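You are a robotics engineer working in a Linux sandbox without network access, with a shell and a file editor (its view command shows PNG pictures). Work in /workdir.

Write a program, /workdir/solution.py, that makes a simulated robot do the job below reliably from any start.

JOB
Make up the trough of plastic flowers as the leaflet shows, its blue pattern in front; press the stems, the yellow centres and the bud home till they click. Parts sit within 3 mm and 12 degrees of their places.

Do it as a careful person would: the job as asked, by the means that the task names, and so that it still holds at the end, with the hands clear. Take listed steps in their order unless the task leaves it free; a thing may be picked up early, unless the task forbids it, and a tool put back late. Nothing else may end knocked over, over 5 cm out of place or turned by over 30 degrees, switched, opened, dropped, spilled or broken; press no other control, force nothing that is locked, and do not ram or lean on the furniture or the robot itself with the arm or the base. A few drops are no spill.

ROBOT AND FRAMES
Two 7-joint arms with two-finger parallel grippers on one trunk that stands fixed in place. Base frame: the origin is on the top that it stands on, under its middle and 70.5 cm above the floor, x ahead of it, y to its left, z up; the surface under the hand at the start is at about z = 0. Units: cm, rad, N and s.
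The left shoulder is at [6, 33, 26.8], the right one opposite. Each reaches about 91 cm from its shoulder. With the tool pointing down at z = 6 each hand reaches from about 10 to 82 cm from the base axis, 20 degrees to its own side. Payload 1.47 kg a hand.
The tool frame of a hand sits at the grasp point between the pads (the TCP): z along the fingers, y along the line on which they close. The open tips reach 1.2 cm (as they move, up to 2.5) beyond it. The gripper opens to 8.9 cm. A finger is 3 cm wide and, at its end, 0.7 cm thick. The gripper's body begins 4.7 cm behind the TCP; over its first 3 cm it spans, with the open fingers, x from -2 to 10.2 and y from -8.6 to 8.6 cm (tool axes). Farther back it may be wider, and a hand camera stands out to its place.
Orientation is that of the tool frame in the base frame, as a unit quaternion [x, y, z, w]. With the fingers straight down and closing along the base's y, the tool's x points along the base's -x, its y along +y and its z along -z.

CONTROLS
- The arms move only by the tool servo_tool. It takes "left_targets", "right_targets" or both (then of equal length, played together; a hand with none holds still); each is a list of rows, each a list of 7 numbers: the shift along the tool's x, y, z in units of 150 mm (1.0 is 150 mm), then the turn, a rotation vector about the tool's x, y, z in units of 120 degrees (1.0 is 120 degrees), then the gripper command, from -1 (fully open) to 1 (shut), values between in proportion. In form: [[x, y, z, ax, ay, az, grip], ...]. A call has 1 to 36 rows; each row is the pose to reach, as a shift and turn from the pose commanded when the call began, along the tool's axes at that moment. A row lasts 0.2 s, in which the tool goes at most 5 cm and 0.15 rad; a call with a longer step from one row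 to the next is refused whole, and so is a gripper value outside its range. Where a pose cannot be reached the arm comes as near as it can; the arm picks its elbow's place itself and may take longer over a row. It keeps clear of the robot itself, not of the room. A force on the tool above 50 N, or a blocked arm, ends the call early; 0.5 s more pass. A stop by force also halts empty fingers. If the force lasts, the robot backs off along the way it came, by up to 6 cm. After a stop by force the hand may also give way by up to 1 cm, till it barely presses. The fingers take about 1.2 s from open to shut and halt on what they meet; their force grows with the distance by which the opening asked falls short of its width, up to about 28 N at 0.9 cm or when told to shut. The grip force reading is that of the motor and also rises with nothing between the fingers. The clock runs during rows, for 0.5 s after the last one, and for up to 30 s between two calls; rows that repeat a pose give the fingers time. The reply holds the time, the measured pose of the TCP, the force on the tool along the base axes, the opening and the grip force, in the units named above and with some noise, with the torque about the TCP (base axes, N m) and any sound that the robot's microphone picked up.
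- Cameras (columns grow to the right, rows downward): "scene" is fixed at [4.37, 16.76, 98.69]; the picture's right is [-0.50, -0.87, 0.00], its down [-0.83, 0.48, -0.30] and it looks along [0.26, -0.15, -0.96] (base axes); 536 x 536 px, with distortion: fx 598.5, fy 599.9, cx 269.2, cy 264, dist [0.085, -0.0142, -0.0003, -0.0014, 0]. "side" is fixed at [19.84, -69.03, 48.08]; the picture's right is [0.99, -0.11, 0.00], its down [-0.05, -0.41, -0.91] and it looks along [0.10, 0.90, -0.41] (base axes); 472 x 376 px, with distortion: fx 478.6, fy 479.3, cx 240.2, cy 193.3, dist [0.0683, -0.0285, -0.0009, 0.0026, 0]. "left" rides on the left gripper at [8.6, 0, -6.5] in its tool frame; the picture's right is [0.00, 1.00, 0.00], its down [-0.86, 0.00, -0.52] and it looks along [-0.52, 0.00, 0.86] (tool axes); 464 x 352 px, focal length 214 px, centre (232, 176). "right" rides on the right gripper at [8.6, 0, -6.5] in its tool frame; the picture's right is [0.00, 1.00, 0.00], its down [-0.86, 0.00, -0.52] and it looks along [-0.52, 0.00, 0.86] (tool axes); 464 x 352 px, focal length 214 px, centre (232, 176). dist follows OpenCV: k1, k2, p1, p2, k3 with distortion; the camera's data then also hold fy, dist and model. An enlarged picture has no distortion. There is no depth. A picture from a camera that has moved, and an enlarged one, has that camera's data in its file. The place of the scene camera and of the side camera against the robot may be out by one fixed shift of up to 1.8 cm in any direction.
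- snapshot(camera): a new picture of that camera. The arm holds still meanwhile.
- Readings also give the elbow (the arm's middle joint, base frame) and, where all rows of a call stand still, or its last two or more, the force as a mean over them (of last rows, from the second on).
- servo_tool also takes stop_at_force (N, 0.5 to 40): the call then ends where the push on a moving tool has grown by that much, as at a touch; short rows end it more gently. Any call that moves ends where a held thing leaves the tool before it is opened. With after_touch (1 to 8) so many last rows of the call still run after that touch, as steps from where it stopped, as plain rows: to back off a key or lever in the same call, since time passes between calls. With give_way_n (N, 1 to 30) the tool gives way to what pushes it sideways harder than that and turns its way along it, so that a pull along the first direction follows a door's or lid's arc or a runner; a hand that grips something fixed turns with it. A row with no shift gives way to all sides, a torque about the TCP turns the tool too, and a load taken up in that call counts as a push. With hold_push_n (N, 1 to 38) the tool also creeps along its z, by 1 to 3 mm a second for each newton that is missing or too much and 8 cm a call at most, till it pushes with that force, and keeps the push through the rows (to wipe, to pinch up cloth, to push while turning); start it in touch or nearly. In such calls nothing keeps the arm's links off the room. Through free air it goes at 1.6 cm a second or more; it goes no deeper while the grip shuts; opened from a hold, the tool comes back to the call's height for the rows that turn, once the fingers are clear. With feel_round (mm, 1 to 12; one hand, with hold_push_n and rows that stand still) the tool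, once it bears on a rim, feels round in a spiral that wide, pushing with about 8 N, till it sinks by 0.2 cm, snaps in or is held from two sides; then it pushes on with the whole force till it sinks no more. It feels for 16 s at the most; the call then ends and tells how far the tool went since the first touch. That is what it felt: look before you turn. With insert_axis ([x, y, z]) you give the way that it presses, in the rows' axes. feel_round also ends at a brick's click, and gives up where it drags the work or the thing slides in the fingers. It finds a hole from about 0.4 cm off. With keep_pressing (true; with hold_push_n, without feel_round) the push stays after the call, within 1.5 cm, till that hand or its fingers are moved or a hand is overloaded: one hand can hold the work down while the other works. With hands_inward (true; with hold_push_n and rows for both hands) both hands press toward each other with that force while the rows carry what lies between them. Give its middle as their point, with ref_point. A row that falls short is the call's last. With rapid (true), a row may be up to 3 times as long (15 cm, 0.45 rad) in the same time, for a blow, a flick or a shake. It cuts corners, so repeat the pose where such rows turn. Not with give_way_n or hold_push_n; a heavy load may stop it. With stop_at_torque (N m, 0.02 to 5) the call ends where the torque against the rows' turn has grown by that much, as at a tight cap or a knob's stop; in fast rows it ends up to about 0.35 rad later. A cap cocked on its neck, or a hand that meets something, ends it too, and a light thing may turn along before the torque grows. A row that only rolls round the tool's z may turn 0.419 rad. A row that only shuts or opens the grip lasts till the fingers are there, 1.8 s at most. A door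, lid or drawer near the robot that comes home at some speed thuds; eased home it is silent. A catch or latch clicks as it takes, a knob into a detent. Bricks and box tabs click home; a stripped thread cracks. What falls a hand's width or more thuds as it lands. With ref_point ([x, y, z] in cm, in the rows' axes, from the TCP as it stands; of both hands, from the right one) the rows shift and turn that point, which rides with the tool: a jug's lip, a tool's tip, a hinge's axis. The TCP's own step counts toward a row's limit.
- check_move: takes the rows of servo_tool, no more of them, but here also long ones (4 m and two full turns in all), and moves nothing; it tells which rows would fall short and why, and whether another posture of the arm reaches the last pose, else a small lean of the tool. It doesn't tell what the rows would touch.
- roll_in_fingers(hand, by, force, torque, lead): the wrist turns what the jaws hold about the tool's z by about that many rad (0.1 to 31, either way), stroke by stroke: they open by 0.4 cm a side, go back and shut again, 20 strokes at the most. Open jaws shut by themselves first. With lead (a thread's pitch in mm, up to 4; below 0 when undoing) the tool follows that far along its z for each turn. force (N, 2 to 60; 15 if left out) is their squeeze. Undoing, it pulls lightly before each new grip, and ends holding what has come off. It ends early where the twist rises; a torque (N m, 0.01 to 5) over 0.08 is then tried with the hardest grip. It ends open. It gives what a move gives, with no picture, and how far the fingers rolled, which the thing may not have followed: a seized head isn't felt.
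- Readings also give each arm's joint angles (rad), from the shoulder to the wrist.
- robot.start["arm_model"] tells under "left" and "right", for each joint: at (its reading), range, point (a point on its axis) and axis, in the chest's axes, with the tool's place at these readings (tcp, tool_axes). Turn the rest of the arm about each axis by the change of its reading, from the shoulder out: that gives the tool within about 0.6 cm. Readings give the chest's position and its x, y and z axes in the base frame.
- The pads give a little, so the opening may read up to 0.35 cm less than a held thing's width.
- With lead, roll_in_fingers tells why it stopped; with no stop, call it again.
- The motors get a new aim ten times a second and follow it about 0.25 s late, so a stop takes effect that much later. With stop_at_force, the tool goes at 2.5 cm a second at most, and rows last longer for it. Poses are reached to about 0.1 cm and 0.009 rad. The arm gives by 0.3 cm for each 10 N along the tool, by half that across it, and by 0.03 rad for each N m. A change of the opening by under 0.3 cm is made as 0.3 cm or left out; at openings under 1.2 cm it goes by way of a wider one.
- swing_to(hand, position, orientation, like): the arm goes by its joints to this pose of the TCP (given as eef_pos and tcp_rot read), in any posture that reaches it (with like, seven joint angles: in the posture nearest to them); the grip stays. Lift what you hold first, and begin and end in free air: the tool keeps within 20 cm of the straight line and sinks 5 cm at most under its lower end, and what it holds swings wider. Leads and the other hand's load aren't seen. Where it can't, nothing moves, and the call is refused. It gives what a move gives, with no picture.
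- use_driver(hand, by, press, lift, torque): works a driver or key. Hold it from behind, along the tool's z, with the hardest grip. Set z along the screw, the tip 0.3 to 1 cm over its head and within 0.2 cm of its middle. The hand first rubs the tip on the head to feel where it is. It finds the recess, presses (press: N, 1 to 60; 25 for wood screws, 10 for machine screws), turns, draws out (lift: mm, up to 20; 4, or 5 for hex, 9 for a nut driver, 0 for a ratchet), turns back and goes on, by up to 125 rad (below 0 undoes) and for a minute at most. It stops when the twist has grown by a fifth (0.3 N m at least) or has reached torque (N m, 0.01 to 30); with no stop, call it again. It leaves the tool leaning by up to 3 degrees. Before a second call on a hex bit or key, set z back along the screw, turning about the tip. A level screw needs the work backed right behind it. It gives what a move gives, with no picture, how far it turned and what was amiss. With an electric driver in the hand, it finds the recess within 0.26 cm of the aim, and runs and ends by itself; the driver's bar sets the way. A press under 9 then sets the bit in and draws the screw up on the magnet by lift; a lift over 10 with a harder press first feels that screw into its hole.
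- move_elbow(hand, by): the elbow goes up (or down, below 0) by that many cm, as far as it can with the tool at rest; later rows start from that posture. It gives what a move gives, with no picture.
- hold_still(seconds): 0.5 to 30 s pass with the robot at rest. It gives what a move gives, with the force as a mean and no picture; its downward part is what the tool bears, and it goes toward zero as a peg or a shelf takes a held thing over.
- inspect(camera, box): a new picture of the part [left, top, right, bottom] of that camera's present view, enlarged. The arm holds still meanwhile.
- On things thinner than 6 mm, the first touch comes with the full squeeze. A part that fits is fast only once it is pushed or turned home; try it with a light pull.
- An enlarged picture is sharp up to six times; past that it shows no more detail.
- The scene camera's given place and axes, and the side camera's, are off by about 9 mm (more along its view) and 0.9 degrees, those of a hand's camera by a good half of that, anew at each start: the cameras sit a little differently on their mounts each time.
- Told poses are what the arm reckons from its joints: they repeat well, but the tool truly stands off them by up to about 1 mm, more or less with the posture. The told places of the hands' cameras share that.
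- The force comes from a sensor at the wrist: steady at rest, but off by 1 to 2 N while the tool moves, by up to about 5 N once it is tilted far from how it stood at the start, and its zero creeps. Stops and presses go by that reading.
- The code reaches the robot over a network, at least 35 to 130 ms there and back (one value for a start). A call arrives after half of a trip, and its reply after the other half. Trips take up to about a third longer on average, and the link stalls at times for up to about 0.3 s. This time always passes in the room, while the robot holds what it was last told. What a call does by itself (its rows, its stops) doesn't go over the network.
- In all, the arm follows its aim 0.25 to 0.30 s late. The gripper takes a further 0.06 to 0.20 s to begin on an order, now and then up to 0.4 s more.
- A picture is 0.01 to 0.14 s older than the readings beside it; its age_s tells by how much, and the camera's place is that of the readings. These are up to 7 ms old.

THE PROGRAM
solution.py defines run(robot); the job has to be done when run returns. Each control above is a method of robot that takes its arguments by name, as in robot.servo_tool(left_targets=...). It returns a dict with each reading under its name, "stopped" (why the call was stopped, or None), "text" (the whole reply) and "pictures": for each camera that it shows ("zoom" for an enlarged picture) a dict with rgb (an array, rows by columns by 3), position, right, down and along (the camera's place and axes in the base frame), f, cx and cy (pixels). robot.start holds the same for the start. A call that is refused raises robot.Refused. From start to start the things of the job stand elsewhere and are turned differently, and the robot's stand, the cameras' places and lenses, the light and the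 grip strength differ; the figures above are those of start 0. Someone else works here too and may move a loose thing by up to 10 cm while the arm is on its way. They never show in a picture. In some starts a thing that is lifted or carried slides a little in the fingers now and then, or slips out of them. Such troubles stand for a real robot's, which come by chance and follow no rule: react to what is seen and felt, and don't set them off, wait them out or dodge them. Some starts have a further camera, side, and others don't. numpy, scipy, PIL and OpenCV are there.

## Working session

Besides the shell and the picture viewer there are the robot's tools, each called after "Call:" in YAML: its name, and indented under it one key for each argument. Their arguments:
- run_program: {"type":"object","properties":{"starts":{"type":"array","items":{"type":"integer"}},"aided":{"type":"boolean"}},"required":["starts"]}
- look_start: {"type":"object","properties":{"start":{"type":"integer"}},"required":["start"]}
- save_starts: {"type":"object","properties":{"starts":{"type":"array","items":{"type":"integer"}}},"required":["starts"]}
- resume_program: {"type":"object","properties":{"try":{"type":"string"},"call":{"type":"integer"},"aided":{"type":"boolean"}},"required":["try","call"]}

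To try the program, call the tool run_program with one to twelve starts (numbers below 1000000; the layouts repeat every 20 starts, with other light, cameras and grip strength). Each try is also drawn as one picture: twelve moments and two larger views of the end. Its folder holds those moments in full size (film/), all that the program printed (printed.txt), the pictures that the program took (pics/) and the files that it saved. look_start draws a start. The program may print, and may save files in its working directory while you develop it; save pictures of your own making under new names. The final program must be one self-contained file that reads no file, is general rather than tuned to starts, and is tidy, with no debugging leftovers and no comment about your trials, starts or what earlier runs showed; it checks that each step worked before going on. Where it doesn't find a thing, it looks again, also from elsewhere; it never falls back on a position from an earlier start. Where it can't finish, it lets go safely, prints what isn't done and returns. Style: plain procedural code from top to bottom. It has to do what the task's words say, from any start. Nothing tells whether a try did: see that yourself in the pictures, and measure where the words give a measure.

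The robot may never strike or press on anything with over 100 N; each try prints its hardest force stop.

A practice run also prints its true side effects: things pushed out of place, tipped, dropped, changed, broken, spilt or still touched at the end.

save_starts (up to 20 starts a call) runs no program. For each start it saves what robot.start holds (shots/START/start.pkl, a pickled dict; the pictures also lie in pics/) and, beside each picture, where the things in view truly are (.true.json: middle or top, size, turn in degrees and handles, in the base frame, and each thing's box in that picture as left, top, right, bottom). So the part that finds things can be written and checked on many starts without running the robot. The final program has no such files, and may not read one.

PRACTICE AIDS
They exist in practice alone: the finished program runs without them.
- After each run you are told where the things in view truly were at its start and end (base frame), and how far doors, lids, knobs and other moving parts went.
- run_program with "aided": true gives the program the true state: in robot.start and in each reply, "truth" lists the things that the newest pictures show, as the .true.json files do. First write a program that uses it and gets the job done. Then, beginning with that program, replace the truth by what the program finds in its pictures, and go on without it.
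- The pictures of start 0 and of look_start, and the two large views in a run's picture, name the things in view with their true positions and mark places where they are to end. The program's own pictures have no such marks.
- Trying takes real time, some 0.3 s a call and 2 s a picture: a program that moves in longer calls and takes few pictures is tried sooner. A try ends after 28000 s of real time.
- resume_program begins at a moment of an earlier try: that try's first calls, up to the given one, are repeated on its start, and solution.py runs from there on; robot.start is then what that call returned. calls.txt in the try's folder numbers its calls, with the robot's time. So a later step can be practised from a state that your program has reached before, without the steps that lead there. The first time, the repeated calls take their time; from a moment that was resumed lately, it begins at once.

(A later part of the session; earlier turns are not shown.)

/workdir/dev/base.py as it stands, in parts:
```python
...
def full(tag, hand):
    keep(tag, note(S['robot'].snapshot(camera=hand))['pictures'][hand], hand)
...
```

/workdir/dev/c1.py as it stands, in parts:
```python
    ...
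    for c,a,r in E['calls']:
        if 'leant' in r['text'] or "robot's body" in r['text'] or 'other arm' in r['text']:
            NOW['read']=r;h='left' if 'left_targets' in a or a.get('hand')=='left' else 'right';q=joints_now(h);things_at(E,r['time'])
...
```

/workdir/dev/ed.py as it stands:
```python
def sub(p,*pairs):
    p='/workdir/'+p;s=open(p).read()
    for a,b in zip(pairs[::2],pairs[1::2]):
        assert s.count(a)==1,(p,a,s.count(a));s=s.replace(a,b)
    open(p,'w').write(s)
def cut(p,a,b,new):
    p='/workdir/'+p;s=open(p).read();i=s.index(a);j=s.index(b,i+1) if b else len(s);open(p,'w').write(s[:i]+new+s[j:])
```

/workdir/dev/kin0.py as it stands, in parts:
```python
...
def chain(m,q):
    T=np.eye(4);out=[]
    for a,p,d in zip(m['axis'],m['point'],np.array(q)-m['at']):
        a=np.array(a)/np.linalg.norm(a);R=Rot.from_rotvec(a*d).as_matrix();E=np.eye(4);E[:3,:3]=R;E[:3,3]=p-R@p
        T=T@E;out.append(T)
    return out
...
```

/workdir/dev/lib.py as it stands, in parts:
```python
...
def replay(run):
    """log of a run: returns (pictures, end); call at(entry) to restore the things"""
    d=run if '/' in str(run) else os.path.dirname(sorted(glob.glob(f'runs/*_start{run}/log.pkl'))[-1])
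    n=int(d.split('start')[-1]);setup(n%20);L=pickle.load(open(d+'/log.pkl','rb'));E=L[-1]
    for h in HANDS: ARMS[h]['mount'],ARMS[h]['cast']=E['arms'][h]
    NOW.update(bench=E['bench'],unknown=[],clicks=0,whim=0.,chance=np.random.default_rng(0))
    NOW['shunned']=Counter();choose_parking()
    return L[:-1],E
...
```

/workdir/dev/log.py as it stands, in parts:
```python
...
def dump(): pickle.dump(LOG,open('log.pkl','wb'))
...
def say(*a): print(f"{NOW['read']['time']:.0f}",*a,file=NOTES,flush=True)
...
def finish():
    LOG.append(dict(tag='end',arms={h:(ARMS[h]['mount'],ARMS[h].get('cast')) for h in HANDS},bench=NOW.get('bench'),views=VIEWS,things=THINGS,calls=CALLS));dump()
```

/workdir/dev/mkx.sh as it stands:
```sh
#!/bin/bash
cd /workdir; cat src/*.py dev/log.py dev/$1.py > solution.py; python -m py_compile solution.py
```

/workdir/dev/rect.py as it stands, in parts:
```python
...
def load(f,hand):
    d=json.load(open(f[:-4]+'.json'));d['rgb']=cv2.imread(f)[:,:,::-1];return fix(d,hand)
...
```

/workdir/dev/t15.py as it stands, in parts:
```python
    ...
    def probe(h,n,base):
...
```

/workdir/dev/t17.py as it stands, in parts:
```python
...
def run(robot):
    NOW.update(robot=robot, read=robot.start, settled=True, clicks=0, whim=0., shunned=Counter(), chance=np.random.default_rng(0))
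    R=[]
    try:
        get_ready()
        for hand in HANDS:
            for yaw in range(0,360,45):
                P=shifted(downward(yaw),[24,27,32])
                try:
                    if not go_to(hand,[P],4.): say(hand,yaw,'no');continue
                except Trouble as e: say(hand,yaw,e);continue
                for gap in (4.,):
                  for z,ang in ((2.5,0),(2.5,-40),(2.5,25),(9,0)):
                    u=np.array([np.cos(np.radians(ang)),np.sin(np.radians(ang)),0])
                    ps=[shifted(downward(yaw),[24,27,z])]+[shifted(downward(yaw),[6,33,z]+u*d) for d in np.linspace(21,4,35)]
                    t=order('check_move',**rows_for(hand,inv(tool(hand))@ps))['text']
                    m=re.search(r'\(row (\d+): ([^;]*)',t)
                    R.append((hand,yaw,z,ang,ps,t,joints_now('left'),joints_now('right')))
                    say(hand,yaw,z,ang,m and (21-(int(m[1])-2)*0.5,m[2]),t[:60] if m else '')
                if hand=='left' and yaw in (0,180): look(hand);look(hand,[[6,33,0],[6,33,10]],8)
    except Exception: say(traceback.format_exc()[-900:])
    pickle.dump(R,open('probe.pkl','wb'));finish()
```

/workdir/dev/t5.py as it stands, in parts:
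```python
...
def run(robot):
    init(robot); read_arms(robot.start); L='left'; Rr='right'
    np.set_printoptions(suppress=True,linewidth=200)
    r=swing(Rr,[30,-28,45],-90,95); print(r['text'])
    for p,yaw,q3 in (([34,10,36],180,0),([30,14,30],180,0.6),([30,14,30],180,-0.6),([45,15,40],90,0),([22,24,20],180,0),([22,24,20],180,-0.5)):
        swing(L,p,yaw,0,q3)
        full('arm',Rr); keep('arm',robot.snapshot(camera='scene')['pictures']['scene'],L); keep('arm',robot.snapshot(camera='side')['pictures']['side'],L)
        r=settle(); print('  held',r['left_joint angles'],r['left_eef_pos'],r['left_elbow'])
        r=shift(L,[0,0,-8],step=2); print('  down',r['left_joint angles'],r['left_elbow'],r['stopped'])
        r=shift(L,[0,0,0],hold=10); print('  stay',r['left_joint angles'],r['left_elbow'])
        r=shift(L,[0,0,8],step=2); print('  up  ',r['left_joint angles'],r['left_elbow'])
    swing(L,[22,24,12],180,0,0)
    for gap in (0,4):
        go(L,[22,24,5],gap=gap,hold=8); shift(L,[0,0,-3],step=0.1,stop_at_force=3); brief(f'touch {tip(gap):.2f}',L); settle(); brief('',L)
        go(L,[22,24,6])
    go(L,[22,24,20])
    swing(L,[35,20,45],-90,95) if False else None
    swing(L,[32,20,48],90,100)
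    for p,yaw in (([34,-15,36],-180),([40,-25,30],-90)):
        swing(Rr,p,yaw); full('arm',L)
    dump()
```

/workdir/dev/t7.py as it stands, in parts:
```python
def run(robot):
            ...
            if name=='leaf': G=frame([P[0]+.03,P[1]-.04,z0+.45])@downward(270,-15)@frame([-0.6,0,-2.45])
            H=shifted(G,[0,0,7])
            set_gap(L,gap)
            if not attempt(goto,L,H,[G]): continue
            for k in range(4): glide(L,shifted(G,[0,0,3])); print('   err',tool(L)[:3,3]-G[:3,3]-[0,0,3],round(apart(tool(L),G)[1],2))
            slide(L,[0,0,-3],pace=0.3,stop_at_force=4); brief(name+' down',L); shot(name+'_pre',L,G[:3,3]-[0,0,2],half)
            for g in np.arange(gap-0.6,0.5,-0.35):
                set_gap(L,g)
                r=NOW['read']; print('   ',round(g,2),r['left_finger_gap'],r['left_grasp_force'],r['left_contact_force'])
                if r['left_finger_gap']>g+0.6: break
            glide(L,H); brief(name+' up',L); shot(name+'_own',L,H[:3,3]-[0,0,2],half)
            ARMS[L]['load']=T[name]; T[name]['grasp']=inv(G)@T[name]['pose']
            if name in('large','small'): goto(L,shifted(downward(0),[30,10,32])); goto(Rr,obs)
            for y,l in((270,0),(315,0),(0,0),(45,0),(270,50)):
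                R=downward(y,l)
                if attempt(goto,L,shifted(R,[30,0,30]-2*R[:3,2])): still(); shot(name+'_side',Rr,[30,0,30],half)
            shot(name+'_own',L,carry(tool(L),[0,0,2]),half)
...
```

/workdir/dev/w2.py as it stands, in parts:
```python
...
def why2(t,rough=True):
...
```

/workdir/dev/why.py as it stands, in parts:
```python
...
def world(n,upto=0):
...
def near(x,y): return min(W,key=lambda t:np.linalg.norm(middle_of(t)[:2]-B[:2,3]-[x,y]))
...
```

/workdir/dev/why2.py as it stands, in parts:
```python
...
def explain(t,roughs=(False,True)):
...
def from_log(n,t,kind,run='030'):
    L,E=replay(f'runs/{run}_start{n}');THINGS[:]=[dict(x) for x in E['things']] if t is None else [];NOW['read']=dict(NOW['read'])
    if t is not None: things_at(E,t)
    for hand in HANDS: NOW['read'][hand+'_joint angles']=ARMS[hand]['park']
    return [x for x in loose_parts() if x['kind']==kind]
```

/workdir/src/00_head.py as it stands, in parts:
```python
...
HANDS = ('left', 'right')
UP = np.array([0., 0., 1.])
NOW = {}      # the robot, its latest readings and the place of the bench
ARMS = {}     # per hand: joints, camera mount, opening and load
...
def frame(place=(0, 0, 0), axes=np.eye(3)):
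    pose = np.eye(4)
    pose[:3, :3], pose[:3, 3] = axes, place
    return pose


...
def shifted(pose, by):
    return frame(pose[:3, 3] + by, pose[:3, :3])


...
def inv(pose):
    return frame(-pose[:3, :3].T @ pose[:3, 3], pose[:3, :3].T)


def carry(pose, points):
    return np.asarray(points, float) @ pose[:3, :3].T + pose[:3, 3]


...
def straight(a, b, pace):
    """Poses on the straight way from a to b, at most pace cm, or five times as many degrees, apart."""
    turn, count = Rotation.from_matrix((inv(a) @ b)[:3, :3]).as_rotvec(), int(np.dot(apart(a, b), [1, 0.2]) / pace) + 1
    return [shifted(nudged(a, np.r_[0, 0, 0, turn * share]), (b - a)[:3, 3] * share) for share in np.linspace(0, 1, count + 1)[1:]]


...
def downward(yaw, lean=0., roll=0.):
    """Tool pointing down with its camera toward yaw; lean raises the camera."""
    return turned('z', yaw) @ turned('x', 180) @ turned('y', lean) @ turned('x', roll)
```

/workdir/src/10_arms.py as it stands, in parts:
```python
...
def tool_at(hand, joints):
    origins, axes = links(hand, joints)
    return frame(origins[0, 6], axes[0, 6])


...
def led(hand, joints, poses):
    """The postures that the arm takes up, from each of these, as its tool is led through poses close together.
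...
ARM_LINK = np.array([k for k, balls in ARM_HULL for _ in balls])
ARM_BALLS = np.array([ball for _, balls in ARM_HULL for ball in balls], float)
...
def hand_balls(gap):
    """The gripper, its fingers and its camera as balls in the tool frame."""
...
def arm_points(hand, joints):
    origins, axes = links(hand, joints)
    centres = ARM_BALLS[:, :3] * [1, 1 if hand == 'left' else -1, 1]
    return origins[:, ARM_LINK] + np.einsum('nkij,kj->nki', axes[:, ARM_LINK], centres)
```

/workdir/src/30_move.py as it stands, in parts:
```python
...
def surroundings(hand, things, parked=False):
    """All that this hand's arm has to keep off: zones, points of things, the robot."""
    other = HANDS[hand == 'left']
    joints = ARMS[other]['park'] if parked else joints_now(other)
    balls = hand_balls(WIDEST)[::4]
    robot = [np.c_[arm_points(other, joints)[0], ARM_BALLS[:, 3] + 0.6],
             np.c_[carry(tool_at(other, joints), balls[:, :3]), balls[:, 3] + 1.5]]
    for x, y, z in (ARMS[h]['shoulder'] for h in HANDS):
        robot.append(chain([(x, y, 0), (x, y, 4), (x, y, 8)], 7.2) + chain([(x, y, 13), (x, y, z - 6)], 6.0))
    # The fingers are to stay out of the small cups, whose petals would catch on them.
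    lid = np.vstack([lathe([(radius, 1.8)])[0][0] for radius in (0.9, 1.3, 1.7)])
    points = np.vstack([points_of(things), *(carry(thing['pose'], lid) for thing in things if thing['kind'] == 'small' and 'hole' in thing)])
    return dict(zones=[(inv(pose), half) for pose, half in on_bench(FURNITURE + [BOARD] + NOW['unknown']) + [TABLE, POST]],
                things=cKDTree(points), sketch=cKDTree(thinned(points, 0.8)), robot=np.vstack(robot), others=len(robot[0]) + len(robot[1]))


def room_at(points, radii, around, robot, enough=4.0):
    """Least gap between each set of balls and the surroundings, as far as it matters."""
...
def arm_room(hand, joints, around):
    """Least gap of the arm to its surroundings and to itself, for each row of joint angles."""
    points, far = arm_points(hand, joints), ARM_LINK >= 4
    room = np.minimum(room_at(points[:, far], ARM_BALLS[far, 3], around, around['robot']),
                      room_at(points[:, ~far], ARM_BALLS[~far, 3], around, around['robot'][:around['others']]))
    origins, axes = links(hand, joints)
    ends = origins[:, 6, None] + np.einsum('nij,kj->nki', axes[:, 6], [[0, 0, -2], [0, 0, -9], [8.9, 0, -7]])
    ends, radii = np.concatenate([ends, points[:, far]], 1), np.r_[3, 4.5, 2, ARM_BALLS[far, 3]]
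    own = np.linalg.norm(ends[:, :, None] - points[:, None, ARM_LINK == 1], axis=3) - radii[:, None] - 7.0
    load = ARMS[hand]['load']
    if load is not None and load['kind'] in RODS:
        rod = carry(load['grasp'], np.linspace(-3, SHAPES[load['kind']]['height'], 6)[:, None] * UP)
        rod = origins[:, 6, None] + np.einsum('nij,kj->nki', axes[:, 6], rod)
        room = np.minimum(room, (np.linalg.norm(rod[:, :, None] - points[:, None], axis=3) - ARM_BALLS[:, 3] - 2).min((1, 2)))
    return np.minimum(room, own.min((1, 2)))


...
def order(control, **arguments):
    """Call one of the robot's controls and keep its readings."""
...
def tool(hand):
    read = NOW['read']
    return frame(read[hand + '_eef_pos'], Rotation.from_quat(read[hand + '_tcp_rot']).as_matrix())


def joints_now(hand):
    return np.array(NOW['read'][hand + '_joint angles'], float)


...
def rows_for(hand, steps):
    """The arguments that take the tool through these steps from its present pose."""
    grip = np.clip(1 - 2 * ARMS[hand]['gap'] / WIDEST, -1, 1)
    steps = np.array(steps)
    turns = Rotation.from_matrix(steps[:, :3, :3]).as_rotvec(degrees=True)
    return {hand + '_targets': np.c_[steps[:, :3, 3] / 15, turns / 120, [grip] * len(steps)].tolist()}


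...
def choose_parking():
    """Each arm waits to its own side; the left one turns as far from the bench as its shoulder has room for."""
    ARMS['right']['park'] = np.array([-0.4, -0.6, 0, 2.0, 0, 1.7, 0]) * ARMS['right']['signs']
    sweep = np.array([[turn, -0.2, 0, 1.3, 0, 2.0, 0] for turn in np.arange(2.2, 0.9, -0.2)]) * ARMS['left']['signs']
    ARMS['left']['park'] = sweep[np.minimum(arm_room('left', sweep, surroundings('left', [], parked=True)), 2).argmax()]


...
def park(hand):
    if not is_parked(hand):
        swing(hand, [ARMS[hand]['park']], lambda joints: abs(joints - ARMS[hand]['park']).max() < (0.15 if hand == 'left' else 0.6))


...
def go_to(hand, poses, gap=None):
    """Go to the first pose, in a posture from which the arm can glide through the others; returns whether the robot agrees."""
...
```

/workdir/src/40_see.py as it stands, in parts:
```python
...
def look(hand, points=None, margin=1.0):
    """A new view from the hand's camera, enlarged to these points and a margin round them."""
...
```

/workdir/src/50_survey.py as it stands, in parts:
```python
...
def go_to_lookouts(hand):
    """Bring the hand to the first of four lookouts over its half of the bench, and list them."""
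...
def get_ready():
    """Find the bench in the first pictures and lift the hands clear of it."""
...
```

```bash
cd /workdir && export OMP_NUM_THREADS=1 && cat > dev/r17.py <<'E'
from lib import *
import re
L,E=replay('runs/031_start1');R=pickle.load(open('runs/031_start1/probe.pkl','rb'))
def gaps(hand,q,qo,gap=4.):
    other=HANDS[hand=='left'];P=arm_points(hand,q)[0];b=hand_balls(gap);H=carry(tool_at(hand,q),b[:,:3])
    A=np.vstack([np.c_[P,ARM_BALLS[:,3],ARM_LINK],np.c_[H,b[:,3],np.full(len(b),7)]])
    x,y,z=ARMS['left']['shoulder'];col=np.array(chain([(x, y, 0), (x, y, 4), (x, y, 8)], 7.2) + chain([(x, y, 13), (x, y, z - 6)], 6.0))
    O=np.vstack([np.c_[arm_points(other,qo)[0],ARM_BALLS[:,3],ARM_LINK],np.c_[carry(tool_at(other,qo),b[:,:3]),b[:,3],np.full(len(b),7)]])
    out=''
    for name,B,keep in (('col',np.c_[col,np.zeros(len(col))],A[:,4]>=3),('other',O,A[:,4]>0),('own',A[A[:,4]==1],A[:,4]>=4)):
        g=cdist(A[keep,:3],B[:,:3])-A[keep,3:4]-B[:,3];i,j=np.unravel_index(g.argmin(),g.shape)
        out+=f' {name} {g[i,j]:.1f} L{A[keep][i,4]:.0f}{A[keep][i,:3].round(0)}-L{B[j,4]:.0f}{B[j,:3].round(0)}' if g[i,j]<6 else ''
    return out
for hand,yaw,z,ang,ps,t,ql,qr in R:
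    m=re.search(r'\(row (\d+): ([^;]*)',t);k=int(m[1])-1
    if 'body' not in m[2] and 'other' not in m[2] or hand=='left' and (ang or yaw%90): continue
    q0,qo=(ql,qr) if hand=='left' else (qr,ql)
    q=led(hand,q0,straight(tool_at(hand,q0),ps[0],2)+straight(ps[0],ps[1],2)+ps[1:k+1])[-1,0]
    print(hand,yaw,z,ang,m[2][-10:],gaps(hand,q,qo))
n=0
for c,a,r in E['calls']:
    if 'other arm' in r['text'] and n<12:
        n+=1;print(r['time'],re.search(r'short by [^)]*',r['text'])[0],gaps('right',np.array(r['right_joint angles']),np.array(r['left_joint angles'])),np.array(r['left_joint angles']))
for s in (64,70,67):
  L,E=replay(f'runs/030_start{s}')
  for c,a,r in E['calls']:
    if "robot's body" in r['text']: print(s,r['time'],re.search(r'short by [^)]*',r['text'])[0],np.array(r['left_joint angles']),gaps('left',np.array(r['left_joint angles']),np.array(r['right_joint angles']),r['left_finger_gap']))
E
python dev/r17.py
```

```text
left 0 2.5 0 bot's body  col 0.4 L4[15. 35. 27.]-L0[ 6. 33. 21.] own -1.6 L4[12. 38. 31.]-L1[ 6. 33. 27.]
left 90 2.5 0 bot's body  col -0.5 L4[13. 37. 27.]-L0[ 6. 33. 21.] own -3.6 L4[11. 36. 31.]-L1[ 6. 33. 27.]
left 180 2.5 0 bot's body  col -0.8 L7[15. 33.  9.]-L0[ 6. 33.  8.] own 0.4 L4[16. 36. 27.]-L1[ 6. 33. 27.]
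left 180 9 0 bot's body  col -0.1 L7[14. 33. 16.]-L0[ 6. 33. 17.] own 2.0 L4[16. 36. 34.]-L1[ 6. 33. 27.]
left 270 2.5 0 bot's body  col 0.8 L4[16. 33. 27.]-L0[ 6. 33. 21.] own -0.7 L4[16. 33. 27.]-L1[ 6. 33. 27.]
right 0 2.5 0  other arm  col 2.3 L7[17. 33. 11.]-L0[ 6. 33.  8.] other -1.6 L5[22. 33. 27.]-L1[13. 37. 27.]
right 0 2.5 -40 bot's body  col -0.1 L7[14. 29.  9.]-L0[ 6. 33.  8.] other -0.1 L5[15. 26. 27.]-L1[10. 35. 27.]
right 0 9 0  other arm  col 4.0 L7[18. 33. 20.]-L0[ 6. 33. 21.] other -1.8 L5[23. 33. 34.]-L1[14. 35. 36.]
right 90 2.5 0  other arm  col 1.5 L7[16. 33.  7.]-L0[ 6. 33.  8.] other -1.6 L5[22. 33. 27.]-L1[13. 37. 27.]
right 90 2.5 -40 bot's body  col 0.2 L7[16. 34. 10.]-L0[ 6. 33.  8.] other 0.8 L5[16. 25. 27.]-L1[10. 35. 27.]
right 90 9 0  other arm  col 3.7 L7[17. 33. 14.]-L0[ 6. 33. 13.] other -1.8 L5[23. 33. 34.]-L1[14. 35. 36.]
right 315 2.5 0  other arm  col 4.0 L7[19. 31.  9.]-L0[ 6. 33.  8.] other -1.2 L5[22. 33. 27.]-L1[13. 37. 27.]
right 315 2.5 -40 bot's body  col -0.9 L7[12. 28. 12.]-L0[ 6. 33.  8.] other 0.3 L5[15. 25. 27.]-L1[10. 35. 27.]
right 315 9 0  other arm  col 5.8 L7[19. 30. 13.]-L0[ 6. 33.  8.] other -1.4 L5[23. 33. 34.]-L1[14. 35. 36.]
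119.0 short by 0.7 cm and 0.017 rad  other 1.3 L7[20. 30. 37.]-L1[14. 35. 36.] [-2.059 -0.206 -0.105  1.307 -0.028  1.993  0.021]
130.8 short by 0.1 cm and 0.105 rad  other -0.6 L7[20. 35. 39.]-L1[14. 35. 36.] [-2.059 -0.206 -0.106  1.307 -0.028  1.993  0.021]
133.3 short by 0.1 cm and 0.087 rad  other -0.6 L7[20. 35. 39.]-L1[14. 35. 36.] [-2.059 -0.206 -0.106  1.307 -0.028  1.993  0.021]
175.3 short by 2.0 cm and 0.07 rad  other 0.5 L7[20. 33. 41.]-L1[14. 35. 36.] [-2.056 -0.206 -0.108  1.307 -0.028  1.993  0.021]
191.8 short by 1.1 cm and 0.017 rad  other 0.5 L7[21. 32. 39.]-L1[14. 35. 36.] [-2.054 -0.206 -0.11   1.307 -0.03   1.993  0.021]
222.5 short by 1.8 cm and 0.035 rad  other 0.3 L7[20. 32. 40.]-L1[14. 35. 36.] [-2.053 -0.206 -0.11   1.307 -0.03   1.993  0.023]
229.6 short by 2.0 cm and 0.035 rad  other 0.8 L7[20. 31. 40.]-L1[14. 35. 36.] [-2.053 -0.206 -0.112  1.307 -0.03   1.993  0.023]
245.3 short by 0.6 cm and 0.035 rad  other 1.2 L7[17. 27. 40.]-L1[11. 33. 38.] [-2.051 -0.206 -0.112  1.307 -0.03   1.993  0.023]
248.0 short by 1.6 cm and 0.087 rad  other 1.2 L7[17. 27. 41.]-L1[11. 33. 38.] [-2.051 -0.206 -0.112  1.307 -0.03   1.993  0.023]
295.7 short by 2.4 cm and 0.07 rad  other 1.2 L7[17. 27. 40.]-L1[11. 33. 38.] [-2.049 -0.206 -0.113  1.307 -0.03   1.993  0.023]
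336.5 short by 1.8 cm and 0.017 rad  other 0.7 L7[15. 27. 40.]-L1[11. 33. 38.] [-2.047 -0.206 -0.115  1.307 -0.03   1.993  0.023]
381.2 short by 2.0 cm and 0.035 rad  other 1.2 L7[17. 26. 39.]-L1[11. 33. 38.] [-2.044 -0.208 -0.117  1.307 -0.031  1.993  0.023]
64 141.2 short by 1.6 cm and 0.035 rad [ 1.227 -0.682 -0.588  2.726  2.768 -1.155 -2.595]  col 3.1 L7[15. 31. 27.]-L0[ 6. 33. 21.] own 1.8 L7[15. 31. 27.]-L1[ 6. 33. 27.]
64 142.0 short by 1.6 cm and 0.035 rad [ 1.225 -0.682 -0.59   2.726  2.766 -1.155 -2.597]  col 3.2 L7[15. 31. 27.]-L0[ 6. 33. 21.] own 1.8 L7[15. 31. 27.]-L1[ 6. 33. 27.]
64 142.8 short by 1.7 cm and 0.035 rad [ 1.225 -0.682 -0.59   2.726  2.766 -1.155 -2.597]  col 3.2 L7[15. 31. 27.]-L0[ 6. 33. 21.] own 1.8 L7[15. 31. 27.]-L1[ 6. 33. 27.]
64 174.4 short by 1.7 cm and 0.035 rad [ 1.225 -0.682 -0.59   2.726  2.766 -1.155 -2.597]  col 3.2 L7[15. 31. 27.]-L0[ 6. 33. 21.] own 1.8 L7[15. 31. 27.]-L1[ 6. 33. 27.]
64 175.2 short by 1.7 cm and 0.035 rad [ 1.225 -0.682 -0.59   2.726  2.766 -1.155 -2.597]  col 3.2 L7[15. 31. 27.]-L0[ 6. 33. 21.] own 1.8 L7[15. 31. 27.]-L1[ 6. 33. 27.]
64 176.0 short by 1.7 cm and 0.035 rad [ 1.225 -0.682 -0.59   2.726  2.766 -1.155 -2.597]  col 3.2 L7[15. 31. 27.]-L0[ 6. 33. 21.] own 1.8 L7[15. 31. 27.]-L1[ 6. 33. 27.]
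64 328.8 short by 1.2 cm and 0.035 rad [ 1.241 -0.684 -0.588  2.744  2.766 -1.134 -2.58 ]  col 2.6 L7[15. 31. 26.]-L0[ 6. 33. 21.] own 1.6 L7[15. 31. 26.]-L1[ 6. 33. 27.]
64 329.6 short by 1.2 cm and 0.035 rad [ 1.241 -0.684 -0.59   2.744  2.766 -1.134 -2.58 ]  col 2.6 L7[15. 31. 26.]-L0[ 6. 33. 21.] own 1.6 L7[15. 31. 26.]-L1[ 6. 33. 27.]
64 330.4 short by 1.2 cm and 0.035 rad [ 1.241 -0.684 -0.588  2.744  2.766 -1.134 -2.58 ]  col 2.6 L7[15. 31. 26.]-L0[ 6. 33. 21.] own 1.6 L7[15. 31. 26.]-L1[ 6. 33. 27.]
64 595.0 short by 1.4 cm and 0.052 rad [ 1.21  -0.693 -0.585  2.733  2.775 -1.147 -2.557]  col 2.9 L7[15. 31. 27.]-L0[ 6. 33. 21.] own 1.6 L7[15. 31. 27.]-L1[ 6. 33. 27.]
64 595.8 short by 1.3 cm and 0.052 rad [ 1.211 -0.695 -0.583  2.737  2.775 -1.147 -2.559]  col 2.8 L7[15. 31. 27.]-L0[ 6. 33. 21.] own 1.5 L7[15. 31. 27.]-L1[ 6. 33. 27.]
64 596.6 short by 1.3 cm and 0.052 rad [ 1.213 -0.695 -0.583  2.737  2.775 -1.147 -2.559]  col 2.8 L7[15. 31. 27.]-L0[ 6. 33. 21.] own 1.5 L7[15. 31. 27.]-L1[ 6. 33. 27.]
70 1150.6 short by 1.0 cm and 0.0 rad [ 1.501  0.562 -1.532  2.653 -2.822 -0.939  2.238]  col 1.4 L7[15. 35.  8.]-L0[ 6. 33.  8.]
```

```bash
cd /workdir && export OMP_NUM_THREADS=1 && sed -i "s|out+=f' {name} {g\[i,j\]:.1f} L{A\[keep\]\[i,4\]:.0f}{A\[keep\]\[i,:3\].round(0)}-L{B\[j,4\]:.0f}{B\[j,:3\].round(0)}' if g\[i,j\]<6 else ''|T=inv(tool_at(hand,q));out+=f' {name} {g[i,j]:.1f} L{A[keep][i,4]:.0f}{carry(T,A[keep][i,:3]).round(0)} at {carry(T,B[j,:3]+B[j,3]*unit(A[keep][i,:3]-B[j,:3])).round(0)}' if g[i,j]<4.5 else ''|" dev/r17.py && python dev/r17.py | sed 's/\[-2.0.*//; s/\[ 1.2.*\-2\.5[0-9 ]*\]//' | awk '!/^64/ || NR%3==0'
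```

```text
left 0 2.5 0 bot's body  col 0.4 L4[ -9.  -2. -25.] at [-13.  -1. -22.] own -1.6 L4[-12.  -5. -29.] at [-14.  -3. -27.]
left 90 2.5 0 bot's body  col -0.5 L4[  4. -10. -25.] at [  2. -13. -22.] own -3.6 L4[  3. -13. -28.] at [  2. -14. -28.]
left 180 2.5 0 bot's body  col -0.8 L7[ 9. -0. -7.] at [10. -0. -7.] own 0.4 L4[  7.   3. -25.] at [ 12.   2. -25.]
left 180 9 0 bot's body  col -0.1 L7[ 9.  0. -7.] at [11. -0. -7.] own 2.0 L4[  7.   3. -25.] at [ 13.   1. -21.]
left 270 2.5 0 bot's body  col 0.8 L4[  0.   8. -25.] at [ -0.  12. -22.] own -0.7 L4[  0.   8. -25.] at [ -0.  12. -25.]
right 0 2.5 0  other arm  col 2.3 L7[-4.  0. -9.] at [-9. -0. -8.] other -1.6 L5[ -0.   0. -25.] at [ -3.  -2. -25.]
right 0 2.5 -40 bot's body  col -0.1 L7[-1. -3. -7.] at [-2. -4. -6.] other -0.1 L5[  0.  -0. -25.] at [ -3.  -5. -24.]
right 0 9 0  other arm  col 4.0 L7[ -4.   0. -11.] at [-11.  -0. -12.] other -1.8 L5[  0.   0. -25.] at [ -3.  -1. -25.]
right 90 2.5 0  other arm  col 1.5 L7[ 0. -6. -5.] at [ 0. -8. -5.] other -1.6 L5[ -0.   0. -25.] at [  2.  -3. -25.]
right 90 2.5 -40 bot's body  col 0.2 L7[ 9.  0. -7.] at [ 9. -2. -7.] other 0.8 L5[ -0.   0. -25.] at [  5.  -3. -24.]
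right 90 9 0  other arm  col 3.7 L7[ 0. -6. -5.] at [  0. -11.  -4.] other -1.8 L5[  0.  -0. -25.] at [  1.  -3. -25.]
right 315 2.5 0  other arm  col 4.0 L7[-1.  3. -7.] at [-6.  7. -6.] other -1.2 L5[  0.   0. -25.] at [ -4.   2. -25.]
right 315 2.5 -40 bot's body  col -0.9 L7[-4.  0. -9.] at [-5.  0. -8.] other 0.3 L5[  0.   0. -25.] at [ -5.  -1. -24.]
right 315 9 0  other arm  other -1.4 L5[ -0.   0. -25.] at [ -3.   2. -25.]
119.0 short by 0.7 cm and 0.017 rad  other 1.3 L7[-0. -6. -5.] at [-1. -8. -4.] 
130.8 short by 0.1 cm and 0.105 rad  other -0.6 L7[ 9.  0. -7.] at [10. -1. -6.] 
133.3 short by 0.1 cm and 0.087 rad  other -0.6 L7[ 9.  0. -7.] at [10. -1. -6.] 
175.3 short by 2.0 cm and 0.07 rad  other 0.5 L7[ 9.  0. -7.] at [11. -1. -5.] 
191.8 short by 1.1 cm and 0.017 rad  other 0.5 L7[ 9.  0. -7.] at [11. -1. -6.] 
222.5 short by 1.8 cm and 0.035 rad  other 0.3 L7[ 9.  0. -7.] at [11. -1. -6.] 
229.6 short by 2.0 cm and 0.035 rad  other 0.8 L7[ 9.  0. -7.] at [12. -0. -6.] 
245.3 short by 0.6 cm and 0.035 rad  other 1.2 L7[ 9. -0. -7.] at [12.  2. -6.] 
248.0 short by 1.6 cm and 0.087 rad  other 1.2 L7[ 9.  0. -7.] at [12.  2. -6.] 
295.7 short by 2.4 cm and 0.07 rad  other 1.2 L7[ 9.  0. -7.] at [11.  2. -6.] 
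336.5 short by 1.8 cm and 0.017 rad  other 0.7 L7[ 9. -0. -7.] at [11.  2. -6.] 
381.2 short by 2.0 cm and 0.035 rad  other 1.2 L7[ 9.  0. -7.] at [11.  2. -6.] 
64 141.2 short by 1.6 cm and 0.035 rad   col 3.1 L7[-4.  0. -9.] at [-8.  1. -6.] own 1.8 L7[-4.  0. -9.] at [-8.  1. -8.]
64 174.4 short by 1.7 cm and 0.035 rad   col 3.2 L7[-4.  0. -9.] at [-8.  1. -6.] own 1.8 L7[-4.  0. -9.] at [-8.  1. -8.]
64 328.8 short by 1.2 cm and 0.035 rad   col 2.6 L7[-4. -0. -9.] at [-8.  1. -6.] own 1.6 L7[-4. -0. -9.] at [-8.  1. -9.]
64 595.0 short by 1.4 cm and 0.052 rad   col 2.9 L7[-4.  0. -9.] at [-8.  1. -6.] own 1.6 L7[-4.  0. -9.] at [-8.  1. -9.]
70 1150.6 short by 1.0 cm and 0.0 rad [ 1.501  0.562 -1.532  2.653 -2.822 -0.939  2.238]  col 1.4 L7[-1.  1.  2.] at [-2.  3.  3.]
```

```bash
cd /workdir && export OMP_NUM_THREADS=1 && python - <<'E'
exec(open('dev/ed.py').read())
sub('src/30_move.py',"""    robot = [np.c_[arm_points(other, joints)[0], ARM_BALLS[:, 3] + 0.6],
             np.c_[carry(tool_at(other, joints), balls[:, :3]), balls[:, 3] + 1.5]]
""","""    robot = [np.c_[arm_points(other, joints)[0], ARM_BALLS[:, 3] + 1.4],
             np.c_[carry(tool_at(other, joints), balls[:, :3]), balls[:, 3] + 2.8]]
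""","""    room = np.minimum(room_at(points[:, far], ARM_BALLS[far, 3], around, around['robot']),
                      room_at(points[:, ~far], ARM_BALLS[~far, 3], around, around['robot'][:around['others']]))
""","""    robot = around['robot'] - np.outer(np.arange(len(around['robot'])) < around['others'], [0, 0, 0, 1.3])
    room = np.minimum(room_at(points[:, far], ARM_BALLS[far, 3], around, robot),
                      room_at(points[:, ~far], ARM_BALLS[~far, 3], around, robot[:around['others']]))
""","[[0, 0, -2], [0, 0, -9], [8.9, 0, -7]])","[[0, 0, -2], [0, 0, -9], [8.9, 0, -7], [-4.2, 0, -9]])",
"np.r_[3, 4.5, 2, ARM_BALLS[far, 3]]","np.r_[3, 4.5, 2.3, 2.6, ARM_BALLS[far, 3]]",
"np.arange(2.2, 0.9, -0.2)","np.arange(2.85, 0.9, -0.2)")
E
cat > dev/r16.py <<'E'
exec(open('/workdir/dev/why2.py').read())
for t in from_log(64,None,'calyx'): explain(t)
print(ARMS['left']['range'].T,ARMS['left']['park'])
world(4);explain(near(-9,13));explain(near(-9.6,7.6));print(ARMS['left']['park'])
world(14);explain(near(-14,22));print(ARMS['left']['park'])
world(1);explain(near(-14,19));print(ARMS['left']['park'])
world(0);print(ARMS['left']['park'],NOW['bench'][:2,3])
E
python dev/r16.py
```

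```text
-- calyx green [15.83  30.621  1.38 ] T 0 axis [-0.001 -0.     1.   ] bench [25.394 22.979]
 rough False 0 stances
   left {} []
   right {} []
 rough True 0 stances
   left {} []
   right {} []
[[-3.054 -2.025 -3.054 -0.052 -3.054 -1.658 -3.054]
 [ 3.054  2.059  3.054  3.159  3.054  3.107  3.054]] [-2.85 -0.2  -0.    1.3  -0.    2.   -0.  ]
-- centre yellow [16.8   35.8    1.605] T 90 axis [-0.559 -0.829  0.   ] bench [25.5 23. ]
 rough False 0 stances
   left {} []
   right {} []
 rough True 6 stances
   left {'z0/L5': 2, 'no glide out': 2, 'self': 1, 'z0/L4': 1} [(-0.3, 'self', 0.0, 326.0), (-0.7, 'z0/L4', -30.0, 56.0), (-2.9, 'z0/L5', 45.0, 236.0), (-5.1, 'z0/L5', 45.0, 236.0)]
   right {'no ik': 3, 'OK': 2, 'other/L5': 1} [(9.0, 2.0, 15.0, 146.0), (9.0, 3.0, 30.0, 146.0), (-0.5, 'other/L5', 0.0, 326.0)]
-- calyx green [15.9  30.6   1.38] T 0 axis [0. 0. 1.] bench [25.5 23. ]
 rough False 0 stances
   left {} []
   right {} []
 rough True 3 stances
   left {'no glide out': 3} []
   right {'OK': 3} [(9.0, 4.0, -8.0, 336.0), (9.0, 4.0, -8.0, 348.0), (9.0, 4.0, -8.0, 0.0)]
[-2.85 -0.2  -0.    1.3  -0.    2.   -0.  ]
-- leaf green [16.8   35.     0.997] T 76 axis [-0.956 -0.168  0.242] bench [30.5 13. ]
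 rough False 0 stances
   left {} []
   right {} []
 rough True 5 stances
   left {'z8/L2': 1, 'z0/L5': 3, 'z1/L3': 1} [(-0.6, 'z0/L5', 44.0, 190.0), (-0.6, 'z0/L5', 44.0, 190.0), (-1.8, 'z1/L3', -14.0, 10.0), (-1.9, 'z8/L2', -29.0, 10.0), (-2.1, 'z0/L5', 59.0, 190.0)]
   right {'no ik': 4, 'OK': 1} [(9.0, 9.0, -14.0, 10.0)]
[-2.85 -0.2  -0.    1.3  -0.    2.   -0.  ]
-- centre yellow [16.8   36.7    0.805] T 90 axis [-0.999 -0.052  0.   ] bench [30.5 18. ]
 rough False 0 stances
   left {} []
   right {} []
 rough True 11 stances
   left {'OK': 4, 'no glide': 3, 'z0/L5': 3, 'z0/L3': 1} [(9.0, 7.0, -30.0, 3.0), (9.0, 7.0, -30.0, 3.0), (9.0, 5.0, -30.0, 3.0), (9.0, 7.0, 45.0, 183.0), (-0.4, 'z0/L5', -30.0, 3.0)]
   right {'no ik': 7, 'stiff': 3, 'OK': 1} [(9.0, 2.0, -30.0, 3.0)]
[-2.85 -0.2  -0.    1.3  -0.    2.   -0.  ]
[-2.85 -0.2  -0.    1.3  -0.    2.   -0.  ] [30.5  8. ]
```

```bash
cd /workdir && cat > dev/t17.py <<'E'
import traceback,re
def run(robot):
    NOW.update(robot=robot, read=robot.start, settled=True, clicks=0, whim=0., shunned=Counter(), chance=np.random.default_rng(0))
    R=[]
    try:
        get_ready();park('right');park('left');look('left');order('snapshot',camera='scene');say('parked',joints_now('left'))
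        hand='right'
        for yaw in range(0,360,40):
            P=shifted(downward(yaw),[26,18,32])
            try:
                if not go_to(hand,[P],4.5): say(hand,yaw,'no');continue
            except Trouble as e: say(hand,yaw,e);continue
            for z,ang,out in ((2.5,-10,0),(2.5,-10,8),(2.5,-35,8),(2.5,-10,18),(2.5,-35,28)):
                u=np.array([np.cos(np.radians(ang)),np.sin(np.radians(ang)),0]);A=frame(axes=Rotation.from_rotvec(np.radians(out)*np.cross(UP,u)).as_matrix())@downward(yaw)
                ps=[shifted(A,[24,24,z])]+[shifted(A,[6,33,z]+u*d) for d in np.linspace(18,4.4,35)]
                t=order('check_move',**rows_for(hand,inv(tool(hand))@ps))['text']
                R.append((hand,yaw,z,(ang,out),ps,t,joints_now('left'),joints_now('right')))
        go_to_lookouts('left');say('back',NOW.get('swings'))
    except Exception: say(traceback.format_exc()[-900:])
    pickle.dump(R,open('probe.pkl','wb'));finish()
E
bash dev/mkx.sh t17
```

```text
(no output)
```

Call:
run_program:
  starts: [0]
  aided: true

```text
start 0: the program ran to its end; ended at 137 s after 100 calls; force stops 0; side effects: none; picture: runs/032_start0/film.png
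truly, at the start (base frame, cm): white flower trough middle [30.5, 8.0, 4.2], turned -90.0 degrees; leaf pair middle [26.8, 32.0, 1.7], turned -34.0 degrees; green calyx middle [17.7, 18.4, 0.6], turned -109.0 degrees; large red petal cup middle [19.7, -15.1, 2.0], turned 63.0 degrees; small red petal cup middle [17.5, -5.8, 1.1], turned -162.0 degrees; leaf pair middle [33.5, 30.5, 1.7], turned -90.0 degrees; green calyx middle [38.6, 14.6, 1.4], turned 44.0 degrees; large pink petal cup middle [33.5, -14.8, 2.0], turned -90.0 degrees; small pink petal cup middle [36.1, -8.1, 1.8], turned -5.0 degrees; leaf pair middle [42.5, 30.5, 1.7], turned -90.0 degrees; green calyx middle [44.1, 20.6, 1.4], turned -63.0 degrees; large orange petal cup middle [43.4, -17.5, 2.0], turned 9.0 degrees; small orange petal cup middle [44.3, -4.6, 1.8], turned 23.0 degrees; short green stem middle [44.0, 10.5, 6.7], turned 0.0 degrees; yellow flower centre middle [16.3, 27.9, 0.8], turned -163.0 degrees; long green stem middle [44.0, 5.5, 9.7], turned 0.0 degrees
truly, at the end (base frame, cm): white flower trough middle [30.5, 8.0, 4.2], turned -90.0 degrees; leaf pair middle [26.8, 32.0, 1.7], turned -34.0 degrees; green calyx middle [17.7, 18.4, 0.6], turned -109.0 degrees; large red petal cup middle [19.7, -15.1, 2.0], turned 63.0 degrees; small red petal cup middle [17.5, -5.8, 1.1], turned -162.0 degrees; leaf pair middle [33.5, 30.5, 1.7], turned -90.0 degrees; green calyx middle [38.6, 14.6, 1.4], turned 44.0 degrees; large pink petal cup middle [33.5, -14.8, 2.0], turned -90.0 degrees; small pink petal cup middle [36.1, -8.1, 1.8], turned -5.0 degrees; leaf pair middle [42.5, 30.5, 1.7], turned -90.0 degrees; large orange petal cup middle [43.4, -17.5, 2.0], turned 9.0 degrees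; small orange petal cup middle [44.3, -4.6, 1.8], turned 23.0 degrees; short green stem middle [44.0, 10.5, 6.7], turned 0.0 degrees; yellow flower centre middle [16.3, 27.9, 0.8], turned -163.0 degrees; long green stem middle [44.0, 5.5, 9.7], turned 0.0 degrees; yellow flower centre middle [17.2, 7.6, 0.8], turned 141.0 degrees
```

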